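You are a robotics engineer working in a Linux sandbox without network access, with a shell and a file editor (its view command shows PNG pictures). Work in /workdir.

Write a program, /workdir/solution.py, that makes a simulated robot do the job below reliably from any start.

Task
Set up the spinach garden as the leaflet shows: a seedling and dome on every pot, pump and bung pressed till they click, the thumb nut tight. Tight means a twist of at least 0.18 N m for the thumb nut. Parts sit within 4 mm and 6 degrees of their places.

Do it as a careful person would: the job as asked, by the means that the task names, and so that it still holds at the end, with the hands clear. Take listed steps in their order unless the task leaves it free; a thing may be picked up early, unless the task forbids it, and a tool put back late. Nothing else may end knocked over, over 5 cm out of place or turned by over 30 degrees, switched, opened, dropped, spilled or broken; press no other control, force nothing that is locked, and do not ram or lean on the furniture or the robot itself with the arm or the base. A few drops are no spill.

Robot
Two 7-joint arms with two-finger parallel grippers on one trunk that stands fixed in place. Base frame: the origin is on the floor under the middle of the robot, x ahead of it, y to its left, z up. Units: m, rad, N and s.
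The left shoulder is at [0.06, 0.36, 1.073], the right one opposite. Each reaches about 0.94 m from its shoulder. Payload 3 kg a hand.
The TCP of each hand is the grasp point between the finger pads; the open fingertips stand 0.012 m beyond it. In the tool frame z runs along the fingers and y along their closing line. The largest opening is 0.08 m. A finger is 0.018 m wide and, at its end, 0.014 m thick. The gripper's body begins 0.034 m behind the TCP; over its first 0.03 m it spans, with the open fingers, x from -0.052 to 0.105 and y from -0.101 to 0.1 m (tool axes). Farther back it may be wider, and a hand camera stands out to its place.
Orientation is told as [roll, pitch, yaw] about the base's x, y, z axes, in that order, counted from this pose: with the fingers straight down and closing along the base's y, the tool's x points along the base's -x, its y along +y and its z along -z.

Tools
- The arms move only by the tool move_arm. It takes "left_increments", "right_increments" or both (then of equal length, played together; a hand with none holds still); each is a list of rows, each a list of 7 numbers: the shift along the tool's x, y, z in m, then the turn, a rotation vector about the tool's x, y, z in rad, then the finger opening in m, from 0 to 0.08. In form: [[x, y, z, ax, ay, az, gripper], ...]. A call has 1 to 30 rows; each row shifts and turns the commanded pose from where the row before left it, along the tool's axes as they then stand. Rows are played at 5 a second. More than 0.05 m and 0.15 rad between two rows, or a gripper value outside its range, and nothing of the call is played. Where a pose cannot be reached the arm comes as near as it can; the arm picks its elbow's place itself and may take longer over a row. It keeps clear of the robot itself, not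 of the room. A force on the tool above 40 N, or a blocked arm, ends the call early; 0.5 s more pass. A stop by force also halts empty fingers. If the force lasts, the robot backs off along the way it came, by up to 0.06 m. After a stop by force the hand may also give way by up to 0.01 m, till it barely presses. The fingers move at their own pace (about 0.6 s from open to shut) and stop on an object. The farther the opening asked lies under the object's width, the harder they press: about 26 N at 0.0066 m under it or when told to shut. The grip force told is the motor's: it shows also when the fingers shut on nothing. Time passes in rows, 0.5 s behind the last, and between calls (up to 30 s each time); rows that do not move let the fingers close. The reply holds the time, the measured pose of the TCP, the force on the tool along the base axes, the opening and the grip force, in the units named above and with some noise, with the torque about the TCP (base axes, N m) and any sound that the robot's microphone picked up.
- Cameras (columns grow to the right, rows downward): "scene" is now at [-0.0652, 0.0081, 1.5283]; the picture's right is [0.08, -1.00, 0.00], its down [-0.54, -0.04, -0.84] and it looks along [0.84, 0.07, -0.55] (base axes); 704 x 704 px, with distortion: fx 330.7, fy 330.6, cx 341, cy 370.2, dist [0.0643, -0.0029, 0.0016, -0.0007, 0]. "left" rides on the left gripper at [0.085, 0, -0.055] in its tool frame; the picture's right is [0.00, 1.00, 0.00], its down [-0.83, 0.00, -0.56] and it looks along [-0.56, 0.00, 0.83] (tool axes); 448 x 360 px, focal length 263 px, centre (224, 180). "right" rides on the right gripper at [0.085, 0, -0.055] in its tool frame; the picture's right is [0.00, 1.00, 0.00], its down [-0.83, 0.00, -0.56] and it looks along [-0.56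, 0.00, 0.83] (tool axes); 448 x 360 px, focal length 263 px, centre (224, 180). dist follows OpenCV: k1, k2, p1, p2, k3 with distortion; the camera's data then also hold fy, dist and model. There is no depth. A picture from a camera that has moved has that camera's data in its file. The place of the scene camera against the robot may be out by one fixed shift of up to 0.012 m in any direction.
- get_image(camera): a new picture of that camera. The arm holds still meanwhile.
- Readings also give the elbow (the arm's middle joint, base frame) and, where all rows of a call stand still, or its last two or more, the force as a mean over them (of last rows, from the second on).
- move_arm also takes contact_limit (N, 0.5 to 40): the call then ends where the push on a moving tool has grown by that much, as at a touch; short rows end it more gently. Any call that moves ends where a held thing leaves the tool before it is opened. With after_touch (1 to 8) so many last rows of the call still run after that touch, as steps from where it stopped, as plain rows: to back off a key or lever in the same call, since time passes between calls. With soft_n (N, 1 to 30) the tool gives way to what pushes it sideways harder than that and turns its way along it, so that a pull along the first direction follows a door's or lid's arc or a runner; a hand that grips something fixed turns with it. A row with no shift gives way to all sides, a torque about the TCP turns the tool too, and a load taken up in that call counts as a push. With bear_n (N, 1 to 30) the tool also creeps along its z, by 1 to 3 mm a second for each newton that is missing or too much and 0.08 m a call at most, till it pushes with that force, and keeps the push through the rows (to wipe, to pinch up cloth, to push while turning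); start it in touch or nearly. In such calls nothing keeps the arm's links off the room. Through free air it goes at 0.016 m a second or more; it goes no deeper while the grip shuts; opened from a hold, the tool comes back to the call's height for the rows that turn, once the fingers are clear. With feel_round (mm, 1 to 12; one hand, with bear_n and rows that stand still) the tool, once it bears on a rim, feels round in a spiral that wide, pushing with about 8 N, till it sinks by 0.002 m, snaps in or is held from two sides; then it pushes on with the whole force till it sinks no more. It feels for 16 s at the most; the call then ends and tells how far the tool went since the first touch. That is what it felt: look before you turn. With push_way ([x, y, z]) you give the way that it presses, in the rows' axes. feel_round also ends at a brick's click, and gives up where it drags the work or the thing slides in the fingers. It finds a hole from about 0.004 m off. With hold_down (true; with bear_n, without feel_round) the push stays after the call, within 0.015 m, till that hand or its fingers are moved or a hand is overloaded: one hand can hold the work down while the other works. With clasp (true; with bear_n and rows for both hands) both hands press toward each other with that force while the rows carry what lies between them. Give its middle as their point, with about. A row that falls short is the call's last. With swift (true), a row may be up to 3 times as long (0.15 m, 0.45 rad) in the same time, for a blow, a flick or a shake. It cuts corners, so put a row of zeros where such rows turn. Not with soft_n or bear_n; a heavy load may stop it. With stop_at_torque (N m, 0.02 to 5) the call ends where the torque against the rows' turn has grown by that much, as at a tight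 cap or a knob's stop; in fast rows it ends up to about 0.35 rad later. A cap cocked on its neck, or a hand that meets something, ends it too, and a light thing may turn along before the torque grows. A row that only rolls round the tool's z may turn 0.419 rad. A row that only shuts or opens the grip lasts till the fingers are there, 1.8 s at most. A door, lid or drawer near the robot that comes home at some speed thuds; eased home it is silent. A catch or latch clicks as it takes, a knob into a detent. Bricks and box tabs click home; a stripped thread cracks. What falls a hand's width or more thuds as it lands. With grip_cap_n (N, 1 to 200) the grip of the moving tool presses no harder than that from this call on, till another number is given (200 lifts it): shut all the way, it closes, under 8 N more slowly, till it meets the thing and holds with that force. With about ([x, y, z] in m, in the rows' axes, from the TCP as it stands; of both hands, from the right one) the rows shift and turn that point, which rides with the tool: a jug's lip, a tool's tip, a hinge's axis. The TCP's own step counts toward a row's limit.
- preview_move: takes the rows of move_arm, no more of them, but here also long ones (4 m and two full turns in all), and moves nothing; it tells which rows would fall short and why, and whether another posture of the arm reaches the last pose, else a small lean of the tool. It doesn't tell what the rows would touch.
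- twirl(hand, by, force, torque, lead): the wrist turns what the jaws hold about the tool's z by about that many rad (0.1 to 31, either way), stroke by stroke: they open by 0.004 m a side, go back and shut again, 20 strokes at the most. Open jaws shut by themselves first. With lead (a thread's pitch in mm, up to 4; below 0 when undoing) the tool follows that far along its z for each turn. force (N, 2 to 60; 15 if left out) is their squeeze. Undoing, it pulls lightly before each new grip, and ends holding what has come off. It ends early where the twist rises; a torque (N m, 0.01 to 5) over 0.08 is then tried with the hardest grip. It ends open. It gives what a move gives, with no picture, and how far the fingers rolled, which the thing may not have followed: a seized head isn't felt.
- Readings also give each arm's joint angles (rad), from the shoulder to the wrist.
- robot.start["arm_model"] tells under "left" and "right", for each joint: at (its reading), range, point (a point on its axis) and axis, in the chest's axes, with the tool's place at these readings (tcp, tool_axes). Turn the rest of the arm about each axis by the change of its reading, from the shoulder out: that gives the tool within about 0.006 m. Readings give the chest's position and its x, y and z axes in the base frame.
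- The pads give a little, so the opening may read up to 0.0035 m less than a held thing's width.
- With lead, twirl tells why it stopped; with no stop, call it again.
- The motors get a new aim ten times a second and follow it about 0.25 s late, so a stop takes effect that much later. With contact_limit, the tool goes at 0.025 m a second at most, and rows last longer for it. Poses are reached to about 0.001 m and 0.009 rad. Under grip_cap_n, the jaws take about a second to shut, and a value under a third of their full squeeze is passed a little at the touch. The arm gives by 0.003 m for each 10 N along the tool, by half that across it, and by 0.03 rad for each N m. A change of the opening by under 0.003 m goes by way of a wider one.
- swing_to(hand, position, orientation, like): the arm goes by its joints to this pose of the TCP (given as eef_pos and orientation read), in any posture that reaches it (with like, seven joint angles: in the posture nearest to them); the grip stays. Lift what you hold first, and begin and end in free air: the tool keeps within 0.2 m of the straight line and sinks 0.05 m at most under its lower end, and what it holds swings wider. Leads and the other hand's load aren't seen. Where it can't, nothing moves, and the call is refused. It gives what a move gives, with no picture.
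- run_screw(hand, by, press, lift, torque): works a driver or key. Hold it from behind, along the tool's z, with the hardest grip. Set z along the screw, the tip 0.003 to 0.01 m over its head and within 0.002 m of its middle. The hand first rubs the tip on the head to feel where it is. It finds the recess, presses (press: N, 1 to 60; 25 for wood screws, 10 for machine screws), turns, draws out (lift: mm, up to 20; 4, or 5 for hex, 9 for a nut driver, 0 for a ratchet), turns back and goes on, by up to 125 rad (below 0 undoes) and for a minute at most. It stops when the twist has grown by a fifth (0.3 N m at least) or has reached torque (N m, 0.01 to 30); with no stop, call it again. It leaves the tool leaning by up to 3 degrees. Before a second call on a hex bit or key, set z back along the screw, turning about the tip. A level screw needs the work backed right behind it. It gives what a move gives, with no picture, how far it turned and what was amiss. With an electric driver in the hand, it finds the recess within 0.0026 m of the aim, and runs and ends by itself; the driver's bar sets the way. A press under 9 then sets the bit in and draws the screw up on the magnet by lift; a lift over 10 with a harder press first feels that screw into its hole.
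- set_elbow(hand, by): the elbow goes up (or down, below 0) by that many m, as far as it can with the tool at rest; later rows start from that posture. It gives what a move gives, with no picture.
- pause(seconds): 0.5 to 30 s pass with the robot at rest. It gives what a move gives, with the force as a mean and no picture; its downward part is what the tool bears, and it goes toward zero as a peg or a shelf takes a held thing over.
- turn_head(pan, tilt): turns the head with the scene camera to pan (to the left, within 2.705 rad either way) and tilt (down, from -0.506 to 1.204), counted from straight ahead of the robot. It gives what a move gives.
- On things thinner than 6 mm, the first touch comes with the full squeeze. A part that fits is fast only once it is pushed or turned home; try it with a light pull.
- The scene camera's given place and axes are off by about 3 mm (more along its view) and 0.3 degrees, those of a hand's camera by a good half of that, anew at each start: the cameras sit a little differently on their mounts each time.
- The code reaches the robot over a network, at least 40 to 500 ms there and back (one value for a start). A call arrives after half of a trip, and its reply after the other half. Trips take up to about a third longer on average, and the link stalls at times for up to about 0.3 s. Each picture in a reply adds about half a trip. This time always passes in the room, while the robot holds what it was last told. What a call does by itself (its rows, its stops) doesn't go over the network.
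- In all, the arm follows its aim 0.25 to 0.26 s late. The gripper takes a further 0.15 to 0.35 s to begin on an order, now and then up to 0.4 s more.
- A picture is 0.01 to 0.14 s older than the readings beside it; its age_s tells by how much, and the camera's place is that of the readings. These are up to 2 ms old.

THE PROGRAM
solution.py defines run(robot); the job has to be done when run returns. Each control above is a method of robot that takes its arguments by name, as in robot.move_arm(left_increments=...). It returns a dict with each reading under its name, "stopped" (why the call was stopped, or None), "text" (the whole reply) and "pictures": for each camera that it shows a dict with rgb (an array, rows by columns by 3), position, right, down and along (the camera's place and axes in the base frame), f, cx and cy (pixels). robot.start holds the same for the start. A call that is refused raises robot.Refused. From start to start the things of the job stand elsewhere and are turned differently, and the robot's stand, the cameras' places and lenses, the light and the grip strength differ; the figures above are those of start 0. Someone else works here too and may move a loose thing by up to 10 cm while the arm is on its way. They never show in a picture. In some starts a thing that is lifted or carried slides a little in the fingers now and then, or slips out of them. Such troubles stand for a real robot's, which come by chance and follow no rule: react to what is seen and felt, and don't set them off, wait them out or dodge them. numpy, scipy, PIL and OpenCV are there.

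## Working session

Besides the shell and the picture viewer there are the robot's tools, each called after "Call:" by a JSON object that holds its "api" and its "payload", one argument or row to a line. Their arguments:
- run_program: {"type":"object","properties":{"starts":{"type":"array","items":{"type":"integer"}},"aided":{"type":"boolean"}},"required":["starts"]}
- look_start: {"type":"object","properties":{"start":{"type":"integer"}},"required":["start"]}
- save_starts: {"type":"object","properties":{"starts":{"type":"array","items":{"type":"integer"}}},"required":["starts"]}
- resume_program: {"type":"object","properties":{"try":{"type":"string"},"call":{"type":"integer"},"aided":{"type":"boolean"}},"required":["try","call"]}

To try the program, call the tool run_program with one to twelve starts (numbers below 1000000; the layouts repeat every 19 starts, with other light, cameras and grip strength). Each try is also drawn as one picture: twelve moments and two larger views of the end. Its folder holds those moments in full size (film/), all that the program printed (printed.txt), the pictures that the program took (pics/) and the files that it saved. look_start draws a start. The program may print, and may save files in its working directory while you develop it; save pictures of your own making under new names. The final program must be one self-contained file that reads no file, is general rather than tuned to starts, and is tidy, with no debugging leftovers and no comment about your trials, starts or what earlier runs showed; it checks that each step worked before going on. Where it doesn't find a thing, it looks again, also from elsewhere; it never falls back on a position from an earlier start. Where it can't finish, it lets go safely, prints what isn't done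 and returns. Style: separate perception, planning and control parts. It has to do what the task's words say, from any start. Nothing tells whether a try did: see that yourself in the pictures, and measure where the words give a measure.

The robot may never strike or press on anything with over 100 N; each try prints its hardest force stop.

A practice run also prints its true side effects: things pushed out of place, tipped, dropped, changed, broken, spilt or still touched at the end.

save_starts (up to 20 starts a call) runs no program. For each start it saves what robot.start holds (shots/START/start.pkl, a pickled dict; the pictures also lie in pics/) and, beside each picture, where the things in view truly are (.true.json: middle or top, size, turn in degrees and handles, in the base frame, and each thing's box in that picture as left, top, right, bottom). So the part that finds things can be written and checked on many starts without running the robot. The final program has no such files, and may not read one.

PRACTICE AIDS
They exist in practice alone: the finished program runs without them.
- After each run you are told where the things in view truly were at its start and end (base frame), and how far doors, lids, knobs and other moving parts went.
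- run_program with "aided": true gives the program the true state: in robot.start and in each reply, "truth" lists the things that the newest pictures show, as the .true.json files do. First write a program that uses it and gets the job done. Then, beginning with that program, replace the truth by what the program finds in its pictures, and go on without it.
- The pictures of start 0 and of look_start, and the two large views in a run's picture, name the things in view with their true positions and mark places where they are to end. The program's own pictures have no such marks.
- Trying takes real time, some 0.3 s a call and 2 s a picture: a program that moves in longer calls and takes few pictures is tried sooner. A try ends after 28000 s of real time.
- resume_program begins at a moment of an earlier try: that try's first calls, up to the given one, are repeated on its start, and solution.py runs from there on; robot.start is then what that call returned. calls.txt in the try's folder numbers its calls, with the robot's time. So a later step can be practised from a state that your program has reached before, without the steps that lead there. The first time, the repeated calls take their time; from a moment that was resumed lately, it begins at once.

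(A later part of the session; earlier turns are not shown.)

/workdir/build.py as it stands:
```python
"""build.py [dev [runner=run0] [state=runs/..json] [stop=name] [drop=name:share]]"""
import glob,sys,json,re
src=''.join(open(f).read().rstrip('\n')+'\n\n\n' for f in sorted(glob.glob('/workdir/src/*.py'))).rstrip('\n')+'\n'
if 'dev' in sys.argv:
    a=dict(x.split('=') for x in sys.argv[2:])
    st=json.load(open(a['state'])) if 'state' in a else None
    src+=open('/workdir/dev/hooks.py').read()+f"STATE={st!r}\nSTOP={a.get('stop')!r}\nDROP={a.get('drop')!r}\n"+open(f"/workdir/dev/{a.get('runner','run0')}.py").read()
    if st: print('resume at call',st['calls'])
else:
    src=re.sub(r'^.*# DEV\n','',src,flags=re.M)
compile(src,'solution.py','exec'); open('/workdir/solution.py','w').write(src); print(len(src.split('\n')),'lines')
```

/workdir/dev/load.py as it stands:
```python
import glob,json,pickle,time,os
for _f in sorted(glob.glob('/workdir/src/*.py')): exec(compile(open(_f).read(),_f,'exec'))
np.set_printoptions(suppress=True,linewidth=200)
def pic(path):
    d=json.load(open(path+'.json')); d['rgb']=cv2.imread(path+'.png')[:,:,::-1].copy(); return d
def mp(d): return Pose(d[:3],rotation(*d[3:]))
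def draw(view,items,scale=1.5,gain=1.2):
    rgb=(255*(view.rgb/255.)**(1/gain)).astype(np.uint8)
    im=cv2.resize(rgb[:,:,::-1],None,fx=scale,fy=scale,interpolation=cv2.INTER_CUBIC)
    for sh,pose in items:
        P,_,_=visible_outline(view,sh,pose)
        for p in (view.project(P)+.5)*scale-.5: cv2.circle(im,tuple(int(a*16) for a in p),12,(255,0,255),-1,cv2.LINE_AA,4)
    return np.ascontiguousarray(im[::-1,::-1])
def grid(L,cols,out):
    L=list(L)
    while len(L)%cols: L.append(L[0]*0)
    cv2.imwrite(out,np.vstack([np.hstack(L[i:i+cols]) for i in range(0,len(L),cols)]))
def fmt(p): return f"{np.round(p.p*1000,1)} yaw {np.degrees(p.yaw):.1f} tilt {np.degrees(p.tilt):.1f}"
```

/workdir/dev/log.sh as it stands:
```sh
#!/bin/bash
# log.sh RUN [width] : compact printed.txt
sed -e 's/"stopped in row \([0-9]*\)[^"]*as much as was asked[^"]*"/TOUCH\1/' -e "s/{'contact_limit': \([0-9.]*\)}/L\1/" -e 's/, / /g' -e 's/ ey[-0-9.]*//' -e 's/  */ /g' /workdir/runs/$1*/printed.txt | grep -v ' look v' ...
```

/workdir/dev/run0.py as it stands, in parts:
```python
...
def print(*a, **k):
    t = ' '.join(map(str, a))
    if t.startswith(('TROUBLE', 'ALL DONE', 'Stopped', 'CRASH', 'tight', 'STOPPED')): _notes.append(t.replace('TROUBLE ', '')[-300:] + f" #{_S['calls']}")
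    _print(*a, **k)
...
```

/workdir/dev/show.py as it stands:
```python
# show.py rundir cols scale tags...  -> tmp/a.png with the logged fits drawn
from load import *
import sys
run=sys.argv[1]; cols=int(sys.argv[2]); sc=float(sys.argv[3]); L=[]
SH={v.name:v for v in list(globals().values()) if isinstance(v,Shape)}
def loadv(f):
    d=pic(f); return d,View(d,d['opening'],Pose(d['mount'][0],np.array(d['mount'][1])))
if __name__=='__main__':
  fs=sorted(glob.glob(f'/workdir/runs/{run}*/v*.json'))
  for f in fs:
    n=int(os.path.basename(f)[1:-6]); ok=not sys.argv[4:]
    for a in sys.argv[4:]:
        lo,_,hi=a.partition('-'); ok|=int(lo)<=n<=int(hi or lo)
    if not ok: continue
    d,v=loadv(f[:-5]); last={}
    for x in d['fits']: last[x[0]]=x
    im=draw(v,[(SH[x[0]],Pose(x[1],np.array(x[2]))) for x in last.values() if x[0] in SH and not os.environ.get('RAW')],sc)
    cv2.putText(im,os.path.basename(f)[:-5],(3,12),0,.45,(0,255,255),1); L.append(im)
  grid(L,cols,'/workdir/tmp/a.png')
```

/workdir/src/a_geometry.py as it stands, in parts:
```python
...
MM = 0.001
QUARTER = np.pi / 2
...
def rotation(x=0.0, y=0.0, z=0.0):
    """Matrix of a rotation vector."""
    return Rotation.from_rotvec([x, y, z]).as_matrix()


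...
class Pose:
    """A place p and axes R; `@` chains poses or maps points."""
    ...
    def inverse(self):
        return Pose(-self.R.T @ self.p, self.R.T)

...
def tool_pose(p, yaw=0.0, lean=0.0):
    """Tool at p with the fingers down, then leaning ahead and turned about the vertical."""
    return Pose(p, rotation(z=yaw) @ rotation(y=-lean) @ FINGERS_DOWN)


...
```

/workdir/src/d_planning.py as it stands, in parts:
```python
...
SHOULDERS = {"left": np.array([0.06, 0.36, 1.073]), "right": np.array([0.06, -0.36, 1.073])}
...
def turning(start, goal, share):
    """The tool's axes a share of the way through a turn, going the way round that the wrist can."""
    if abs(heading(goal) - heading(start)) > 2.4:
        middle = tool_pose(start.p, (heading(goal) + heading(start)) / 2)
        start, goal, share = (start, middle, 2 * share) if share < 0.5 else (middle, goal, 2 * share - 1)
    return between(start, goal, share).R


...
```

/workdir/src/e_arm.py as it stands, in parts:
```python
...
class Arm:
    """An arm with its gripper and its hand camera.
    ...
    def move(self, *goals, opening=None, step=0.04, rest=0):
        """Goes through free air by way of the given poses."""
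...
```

```bash
cd /workdir/dev; python3 show.py 033_start112 3 1.0 232-270; python3 -c "
import cv2,glob
f=sorted(glob.glob('/workdir/runs/033_start112/film/*'));print(f[-3:])
a=cv2.imread('/workdir/tmp/a.png');b=cv2.imread(f[-1]);print(a.shape,b.shape)
import numpy as np
b=cv2.resize(b,(int(b.shape[1]*a.shape[0]/b.shape[0]),a.shape[0]));cv2.imwrite('/workdir/tmp/a.png',np.hstack([a,b]))"
```

```text
['/workdir/runs/033_start112/film/09_343s.png', '/workdir/runs/033_start112/film/10_428s.png', '/workdir/runs/033_start112/film/11_508s.png']
(1080, 1344, 3) (400, 640, 3)
```

View /workdir/tmp/a.png

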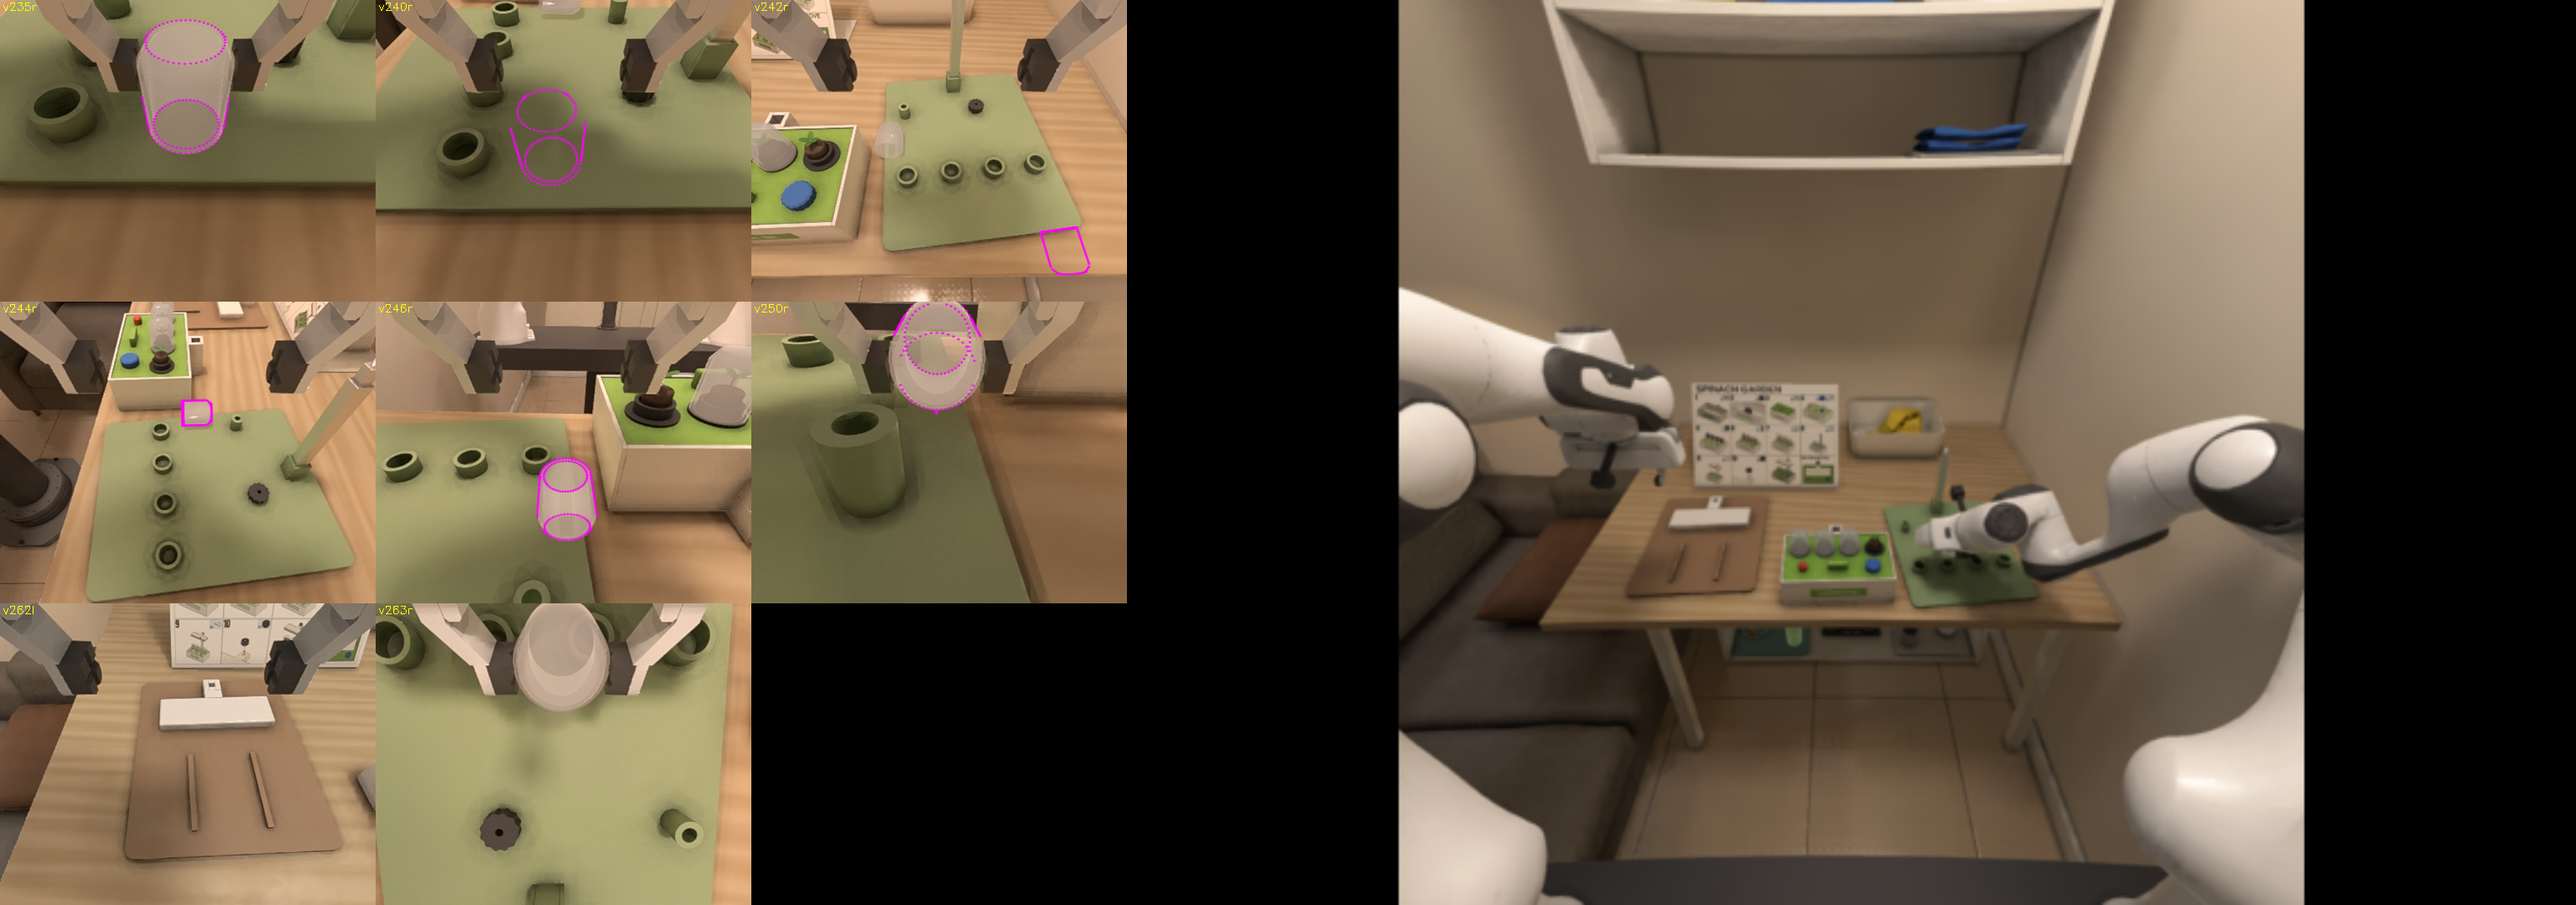

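```bash
cd /workdir; cat dev/load.py; head -5 runs/033_start112/calls.txt | cut -c1-250; python3 -c "
import pickle,numpy as np
s=pickle.load(open('shots/0/start.pkl','rb'));m=s['arm_model']
print([k for k in s if k!='pictures'])
for side in ('right','left'):
  print(side,{k:v for k,v in m[side].items() if k!='joints'})
  for j in m[side]['joints']: print(j)
"; for r in 108 110; do dev/log.sh 033_start$r 130 | awk '/== pump/{f=1} /== deck/{f=0} f' | grep -B2 -A4 TROUBLE; done
```

```text
import glob,json,pickle,time,os
for _f in sorted(glob.glob('/workdir/src/*.py')): exec(compile(open(_f).read(),_f,'exec'))
np.set_printoptions(suppress=True,linewidth=200)
def pic(path):
    d=json.load(open(path+'.json')); d['rgb']=cv2.imread(path+'.png')[:,:,::-1].copy(); return d
def mp(d): return Pose(d[:3],rotation(*d[3:]))
def draw(view,items,scale=1.5,gain=1.2):
    rgb=(255*(view.rgb/255.)**(1/gain)).astype(np.uint8)
    im=cv2.resize(rgb[:,:,::-1],None,fx=scale,fy=scale,interpolation=cv2.INTER_CUBIC)
    for sh,pose in items:
        P,_,_=visible_outline(view,sh,pose)
        for p in (view.project(P)+.5)*scale-.5: cv2.circle(im,tuple(int(a*16) for a in p),12,(255,0,255),-1,cv2.LINE_AA,4)
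    return np.ascontiguousarray(im[::-1,::-1])
def grid(L,cols,out):
    L=list(L)
    while len(L)%cols: L.append(L[0]*0)
    cv2.imwrite(out,np.vstack([np.hstack(L[i:i+cols]) for i in range(0,len(L),cols)]))
def fmt(p): return f"{np.round(p.p*1000,1)} yaw {np.degrees(p.yaw):.1f} tilt {np.degrees(p.tilt):.1f}"
1 6.3 s move_arm
2 6.4 s get_image
3 10.3 s move_arm
4 10.4 s get_image
5 11.8 s move_arm
['stopped', 'text', 'time', 'left_eef_pos', 'left_orientation', 'left_wrist_force', 'left_moment', 'left_gripper_width', 'left_gripper_force', 'left_joint angles', 'left_elbow', 'right_eef_pos', 'right_orientation', 'right_wrist_force', 'right_moment', 'right_gripper_width', 'right_gripper_force', 'right_joint angles', 'right_elbow', 'chest position', 'chest axes', 'head pan, tilt', 'arm_model']
right {'at': [0.09861, -0.22846, 0.10367, 2.39896, 0.02827, 0.97005, 0.18413], 'range': [[-2.86234, 2.86234], [-1.72788, 1.72788], [-2.86234, 2.86234], [0.10472, 3.03687], [-2.86234, 2.86234], [-0.57596, 3.12414], [-3.64774, 2.07694]], 'point': [[0.06, -0.36, 0.0], [0.06, -0.36, 0.0], [-0.0112, -0.367, 0.3078], [0.0675, -0.3507, 0.3264], [0.4243, -0.282, 0.1773], [0.4243, -0.282, 0.1773], [0.5109, -0.266, 0.0703]], 'axis': [[0.0, 0.0, 1.0], [-0.0985, 0.9951, 0.0], [-0.2253, -0.0223, 0.974], [-0.1983, 0.9799, -0.0234], [0.8111, 0.1506, -0.5652], [-0.1826, 0.9832, -0.0001], [0.0, -0.0001, -1.0]], 'slides': [False, False, False, False, False, False, False], 'tcp': [0.5109, -0.266, -0.0297], 'tool_axes': [[-1.0, 0.0004, 0.0], [0.0004, 1.0, -0.0001], [0.0, -0.0001, -1.0]]}
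 #15 t30.7 r 2 p[822.2 -377.4 806.5] o[0.0 0.0 0.009] F[0.7 0.3 -0.7] M[-0.04 0.02 0.0] w9.3/38.7 
 #16 t32.0 r 23 p[822.2 -377.4 806.7] o[0.0 0.0 0.009] F[0.5 0.8 0.0] M[-0.01 -0.01 -0.02] w0.1/30.2 ['stopped in row 1 (right han
TROUBLE pump it slipped out of the fingers
 #17 t33.4 r 3 p[821.7 -377.3 899.5] o[0.0 0.0 0.007] F[0.5 -0.9 -0.7] M[0.0 0.02 -0.01] w24.1/0.0 
 #18 t35.3 r 6 p[822.1 -377.2 825.1] o[0.0 0.0 0.009] F[0.18 0.25 -0.43] M[0.03 -0.01 -0.04] w24.1/0.1 
 fit pump: [ 821.9 -377.4 748. ] y-0.2 t0.0 d[-0.3 -0.1 -0. ] m0.86 v1.00
 #20 t36.3 r 1 p[822.1 -377.3 812.2] o[0.0 0.0 0.0] F[-0.2 0.2 0.4] M[0.01 -0.01 0.01] w24.1/0.1 
 fit pump: [ 808.6 -363.1 748.6] y-0.9 t0.5 d[0. 0.1 0.7] m0.90 v0.57
 #15 t35.1 r 2 p[808.5 -362.1 805.3] o[0.0 0.0 -0.008] F[-0.3 -0.3 -0.1] M[-0.02 0.01 0.04] w0.3/33.3 
TROUBLE pump it slipped out of the fingers
 #16 t36.5 r 3 p[808.8 -362.0 898.9] o[0.0 0.0 -0.008] F[0.8 -0.2 -0.8] M[0.01 0.01 0.01] w24.0/0.0 
 #17 t38.8 r 7 p[810.5 -359.7 826.4] o[0.0 0.0 -0.008] F[-0.01 -0.02 -0.2] M[0.0 -0.03 -0.01] w24.0/0.0 
 fit pump: [ 808.6 -362.5 748. ] y-1.0 t0.0 d[ 0.2 -0.3 -0. ] m0.90 v1.00
 #19 t40.1 r 1 p[809.2 -360.7 812.6] o[0.0 0.0 -0.017] F[-0.6 1.5 -0.1] M[0.04 0.01 -0.04] w24.0/0.1 Traceback (most recent call last):
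  File "<string>", line 7, in <module>
    for j in m[side]['joints']: print(j)
             ~~~~~~~^^^^^^^^^^
KeyError: 'joints'
```

```bash
cd /workdir; cat > dev/runhand.py <<'EOF'
def run(robot):
    arm, left = Arm(robot, 'right'), Arm(robot, 'left')
    left.move(tool_pose((0.5, 0.45, 1.1)))
    out = []
    def shot():
        r = robot.get_image(camera='scene'); p = dict(r['pictures']['scene']); p['tool'] = (arm.pose.p, arm.pose.R); p['w'] = arm.width; out.append(p)
    P = (0.42, 0.0, 1.2)
    for yaw, op in ((0, .08), (QUARTER, .08), (np.pi, .02), (2.3, .02)):
        arm.move(Pose(P, rotation(y=0.5) @ tool_pose(P, yaw).R), opening=op, rest=3); shot()
    _pickle.dump(out, open('hand.pkl', 'wb'))
EOF
python3 build.py dev runner=runhand
```

```text
1811 lines
```

Call:
{"api": "run_program", "payload": {
  "starts": [0],
  "aided": true
}}

```text
start 0: the program ran to its end; ended at 19 s after 9 calls; force stops 0; side effects: none; picture: runs/034_start0/film.png
truly, at the start (base frame, m): garden tank middle [0.835, 0.024, 0.778], turned -96.0 degrees; planting deck middle [0.667, 0.342, 0.77], turned -95.0 degrees; net pot middle [0.609, -0.169, 0.77], turned -91.0 degrees; spinach seedling middle [0.676, -0.17, 0.781], turned -91.0 degrees; seedling dome middle [0.744, -0.171, 0.773], turned -91.0 degrees; net pot middle [0.608, -0.236, 0.77], turned -91.0 degrees; spinach seedling middle [0.675, -0.238, 0.781], turned -91.0 degrees; seedling dome middle [0.743, -0.239, 0.773], turned -91.0 degrees; net pot middle [0.606, -0.304, 0.77], turned -91.0 degrees; spinach seedling middle [0.673, -0.306, 0.781], turned -91.0 degrees; seedling dome middle [0.741, -0.307, 0.773], turned -91.0 degrees; net pot middle [0.605, -0.372, 0.77],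 turned -91.0 degrees; spinach seedling middle [0.672, -0.374, 0.781], turned -91.0 degrees; seedling dome middle [0.74, -0.375, 0.773], turned -91.0 degrees; level stick middle [0.812, -0.172, 0.781], turned -91.0 degrees; lamp post middle [0.877, -0.275, 0.85], turned -91.0 degrees
truly, at the end (base frame, m): garden tank middle [0.835, 0.024, 0.778], turned -96.0 degrees; planting deck middle [0.667, 0.342, 0.77], turned -95.0 degrees; net pot middle [0.609, -0.169, 0.77], turned -91.0 degrees; spinach seedling middle [0.676, -0.17, 0.781], turned -91.0 degrees; seedling dome middle [0.744, -0.171, 0.773], turned -91.0 degrees; net pot middle [0.608, -0.236, 0.77], turned -91.0 degrees; spinach seedling middle [0.675, -0.238, 0.781], turned -91.0 degrees; seedling dome middle [0.743, -0.239, 0.773], turned -91.0 degrees; net pot middle [0.606, -0.304, 0.77], turned -91.0 degrees; spinach seedling middle [0.673, -0.306, 0.781], turned -91.0 degrees; seedling dome middle [0.741, -0.307, 0.773], turned -91.0 degrees; net pot middle [0.605, -0.372, 0.77], turned -91.0 degrees; spinach seedling middle [0.672, -0.374, 0.781], turned -91.0 degrees; seedling dome middle [0.74, -0.375, 0.773], turned -91.0 degrees; level stick middle [0.812, -0.172, 0.781], turned -91.0 degrees; lamp post middle [0.877, -0.275, 0.85], turned -91.0 degrees
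```

```bash
cd /workdir/dev; cat > t13.py <<'EOF'
from load import *
P=pickle.load(open('/workdir/runs/034_start0/hand.pkl','rb'));L=[]
for p in P:
    T=Pose(*p['tool']);R=np.array([p[k] for k in('right','down','along')]);K=np.array([[p['f'],0,p['cx']-.5],[0,p.get('fy',p['f']),p['cy']-.5],[0,0,1]])
    pr=lambda X: cv2.projectPoints((np.array(X)-p['position'])@R.T,np.zeros(3),np.zeros(3),K,np.array(p['dist']))[0][:,0]
    c=pr([T@(0,0,-.08)])[0].astype(int);S=4.5;h=100
    im=cv2.resize(p['rgb'][c[1]-h:c[1]+h,c[0]-h:c[0]+h,::-1],None,fx=S,fy=S,interpolation=cv2.INTER_CUBIC)
    eye=T.inverse()@np.array(p['position'])
    # grid in the tool plane that faces the camera
    ax=1 if abs(eye[0])>abs(eye[1]) else 0
    for u in range(-120,121,20):
        for z in range(-200,21,20):
            X=np.zeros(3);X[ax]=u;X[2]=z;q=(pr([T@(X*MM)])[0]-c+h+.5)*S
            cv2.circle(im,tuple(int(a) for a in q),3 if u%100==0 and z%100==0 else 1,(0,0,255),-1)
    L.append(im);print(eye)
grid(L,2,'/workdir/tmp/a.png')
EOF
python3 t13.py
```

```text
[ 0.58378641  0.00608846 -0.05771801]
[-0.00912695  0.58389481 -0.05308777]
[-0.58341618 -0.00682739 -0.05539092]
[-0.39436736  0.43014712 -0.05675158]
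```

View /workdir/tmp/a.png

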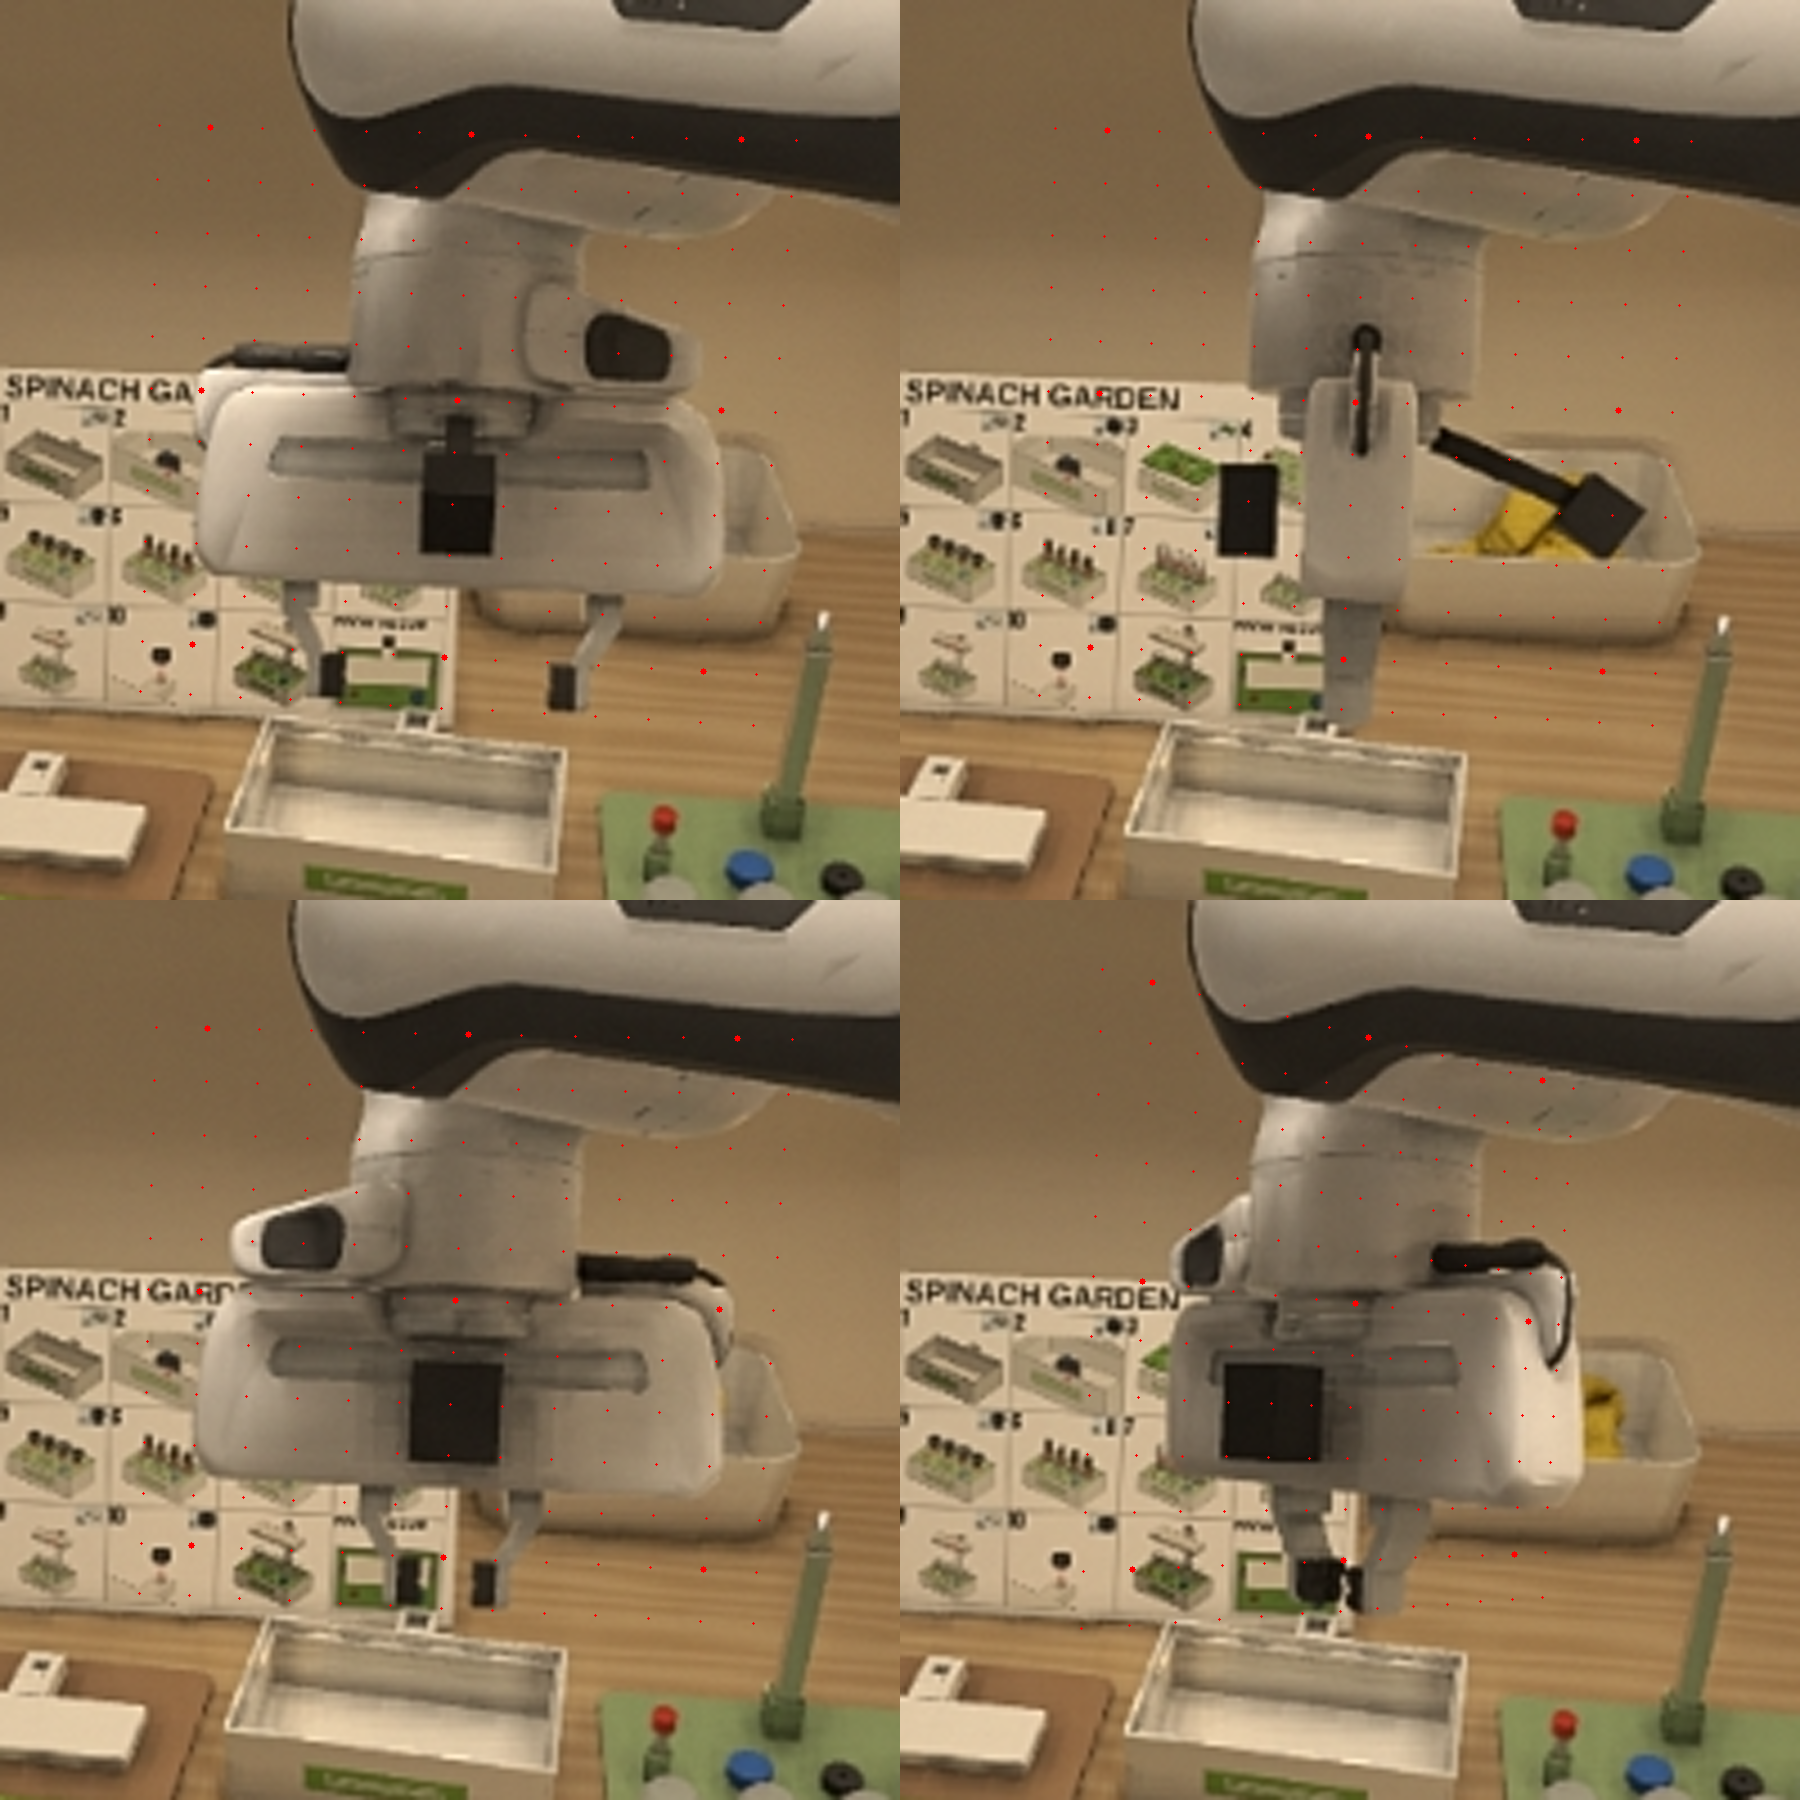

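```bash
cd /workdir; cat > dev/runlean.py <<'EOF'
def posture(side, tool):
    z, base = tool.R[:, 2], tool @ (0, 0, -0.207) - SHOULDERS[side]
    forearm = base * (1, 1, 0)
    for _ in range(6):
        out = forearm - (forearm @ z) * z; out /= np.linalg.norm(out)
        wrist = base - 0.088 * out
        d = np.linalg.norm(wrist)
        slope = np.arcsin(wrist[2] / d) - np.arccos(np.clip((d * d + 0.3928 ** 2 - 0.3266 ** 2) / (2 * d * 0.3928), -1, 1)) - 0.2116
        bearing = np.arctan2(wrist[1], wrist[0])
        forearm = rotation(z=bearing) @ rotation(y=-slope) @ (1, 0, 0)
    hinge = np.cross(forearm, z); hinge /= np.linalg.norm(hinge)
    side_axis = rotation(z=bearing) @ (0, 1, 0)
    return np.round([d, np.arctan2(np.cross(side_axis, hinge) @ forearm, side_axis @ hinge), np.arccos(forearm @ z), np.arctan2(np.cross(hinge, tool.R[:, 1]) @ z, hinge @ tool.R[:, 1])], 2)
def run(robot):
    arm, left = Arm(robot, 'right'), Arm(robot, 'left')
    left.move(tool_pose((0.5, 0.45, 1.1)))
    last = {}
    note = arm.note
    def n2(r): last.update(r); note(r)
    arm.note = n2
    def go(P, h, l):
        g = tool_pose(P, h, l); s = arm.aim
        try: arm.move(*[Pose(s.p + k / 6 * (g.p - s.p), turning(s, g, k / 6)) for k in range(1, 7)], rest=1); ok = ''
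        except Trouble as t: ok = 'X'
        print(P[0], h, l, ok, posture('right', g), np.round(last['right_joint angles'], 2)[[2, 4, 5, 6]], round(last['right_elbow'][1], 2), 'LEAN' * ('leant' in last['text']))
    for P in ((0.64, -0.25, 0.9), (0.74, -0.15, 0.9)):
        go(P, 0, 0)
        for h, l in ((0, .75), (-.8, .75), (-1.5, .75), (.5, .75), (1, .6), (-.8, -.6), (.8, -.6), (1.57, -.8), (2.0, -.8), (2.4, -.8), (2.8, -.8), (0, .75)):
            go(P, h, l)
        go(P, 0, 0)
EOF
python3 build.py dev runner=runlean
```

```text
1831 lines
```

Call:
{"api": "run_program", "payload": {
  "starts": [0],
  "aided": true
}}

```text
start 0: the program ran to its end; ended at 76 s after 29 calls; force stops 0; side effects: gd basket1 is still touched; picture: runs/035_start0/film.png
truly, at the start (base frame, m): garden tank middle [0.835, 0.024, 0.778], turned -96.0 degrees; planting deck middle [0.667, 0.342, 0.77], turned -95.0 degrees; net pot middle [0.609, -0.169, 0.77], turned -91.0 degrees; spinach seedling middle [0.676, -0.17, 0.781], turned -91.0 degrees; seedling dome middle [0.744, -0.171, 0.773], turned -91.0 degrees; net pot middle [0.608, -0.236, 0.77], turned -91.0 degrees; spinach seedling middle [0.675, -0.238, 0.781], turned -91.0 degrees; seedling dome middle [0.743, -0.239, 0.773], turned -91.0 degrees; net pot middle [0.606, -0.304, 0.77], turned -91.0 degrees; spinach seedling middle [0.673, -0.306, 0.781], turned -91.0 degrees; seedling dome middle [0.741, -0.307, 0.773], turned -91.0 degrees; net pot middle [0.605, -0.372, 0.77], turned -91.0 degrees; spinach seedling middle [0.672, -0.374, 0.781], turned -91.0 degrees; seedling dome middle [0.74, -0.375, 0.773], turned -91.0 degrees; level stick middle [0.812, -0.172, 0.781],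 turned -91.0 degrees; lamp post middle [0.877, -0.275, 0.85], turned -91.0 degrees
truly, at the end (base frame, m): garden tank middle [0.835, 0.024, 0.778], turned -96.0 degrees; planting deck middle [0.667, 0.342, 0.77], turned -95.0 degrees; net pot middle [0.609, -0.169, 0.77], turned -91.0 degrees; spinach seedling middle [0.676, -0.17, 0.781], turned -91.0 degrees; seedling dome middle [0.744, -0.171, 0.773], turned -91.0 degrees; seedling dome middle [0.743, -0.239, 0.773], turned -91.0 degrees; net pot middle [0.605, -0.372, 0.77], turned -91.0 degrees; spinach seedling middle [0.672, -0.374, 0.781], turned -91.0 degrees; seedling dome middle [0.74, -0.375, 0.773], turned -91.0 degrees; level stick middle [0.812, -0.172, 0.781], turned -91.0 degrees; lamp post middle [0.877, -0.275, 0.85], turned -91.0 degrees; grow light hood middle [0.845, 0.328, 0.757], turned -95.0 degrees; water pump middle [0.808, -0.376, 0.77], turned -91.0 degrees; filler bung middle [0.811, -0.24, 0.758], turned -91.0 degrees; green potting board middle [0.742, -0.273, 0.761], turned -91.0 degrees; brown potting board middle [0.752, 0.336, 0.748], turned -95.0 degrees
0.64 0 0  [0.5  0.   0.72 0.19] [ 0.09 -0.05  0.72  0.22] -0.33 
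0.64 0 0.75  [ 0.51 -1.54  0.13  1.68] [-0.83 -0.37 -0.43  0.73] -0.23 
0.64 -0.8 0.75  [ 0.47 -1.28  0.68  2.16] [-1.18  0.23  0.24  1.16] -0.1 
0.64 -1.5 0.75  [ 0.55 -0.78  1.18  2.34] [-1.23  0.32  0.99  1.64] -0.08 
0.64 0.5 0.75  [ 0.5   1.72  0.19 -1.93] [-0.38 -1.04 -0.57  0.67] -0.33 
0.64 1 0.6  [ 0.47  1.17  0.47 -1.87] [ 0.55 -2.82 -0.57  1.81] -0.44 
0.64 -0.8 -0.6  [0.59 0.46 1.32 0.64] [ 0.51 -2.81 -0.57  1.86] -0.43 
0.64 0.8 -0.6 X [ 0.62 -0.28  1.48 -0.41] [ 1.04 -2.85  0.58  0.65] -0.48 LEAN
0.64 1.57 -0.8  [ 0.56 -0.77  1.27 -0.76] [ 0.75 -1.12  1.54 -0.59] -0.36 
0.64 2.0 -0.8  [ 0.51 -1.06  0.96 -0.87] [ 0.81 -1.35  1.27 -0.77] -0.38 
0.64 2.4 -0.8  [ 0.47 -1.4   0.67 -0.93] [ 0.83 -1.61  0.96 -0.9 ] -0.39 
0.64 2.8 -0.8  [ 0.46 -1.84  0.38 -0.9 ] [ 0.8  -1.93  0.62 -0.99] -0.41 
0.64 0 0.75  [ 0.51 -1.54  0.13  1.68] [ 0.64 -2.17  0.27  2.08] -0.41 
0.64 0 0  [0.5  0.   0.72 0.19] [ 0.91 -0.59  0.83  0.58] -0.44 
0.74 0 0  [0.62 0.   0.94 0.3 ] [ 0.78 -0.66  1.07  0.64] -0.38 
0.74 0 0.75  [ 0.61 -0.83  0.24  1.  ] [ 0.35 -1.69  0.3   1.72] -0.35 
0.74 -0.8 0.75  [ 0.59 -1.05  0.83  1.96] [ 0.36 -1.25  0.96  2.02] -0.3 
0.74 -1.5 0.75  [ 0.68 -0.68  1.45  2.2 ] [-0.4  -0.38  1.36  2.07] -0.18 
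0.74 0.5 0.75  [ 0.63  0.53  0.24 -0.64] [-0.39 -1.56 -0.44  1.45] -0.28 
0.74 1 0.6  [ 0.56  0.97  0.47 -1.54] [ 0.17 -2.62 -0.56  2.06] -0.34 
0.74 -0.8 -0.6  [0.69 0.48 1.52 0.85] [ 0.16 -2.62 -0.56  2.08] -0.33 
0.74 0.8 -0.6  [ 0.74 -0.25  1.96 -0.45] [-0.39 -2.58  0.44  1.21] -0.23 
0.74 1.57 -0.8  [ 0.69 -0.69  1.56 -0.92] [-0.56 -2.46  0.91  0.76] -0.17 
0.74 2.0 -0.8  [ 0.63 -0.9   1.15 -1.04] [-0.64 -2.62  0.97  0.64] -0.16 
0.74 2.4 -0.8  [ 0.58 -1.15  0.8  -1.14] [-0.71 -2.83  1.    0.55] -0.15 
0.74 2.8 -0.8  [ 0.56 -1.44  0.46 -1.22] [-1.29 -2.85  0.89  1.28] -0.05 
0.74 0 0.75  [ 0.61 -0.83  0.24  1.  ] [-1.33 -2.86  0.82  1.46] -0.05 
0.74 0 0 X [0.62 0.   0.94 0.3 ] [-1.19 -2.36  1.28  0.95] -0.06 LEAN
```

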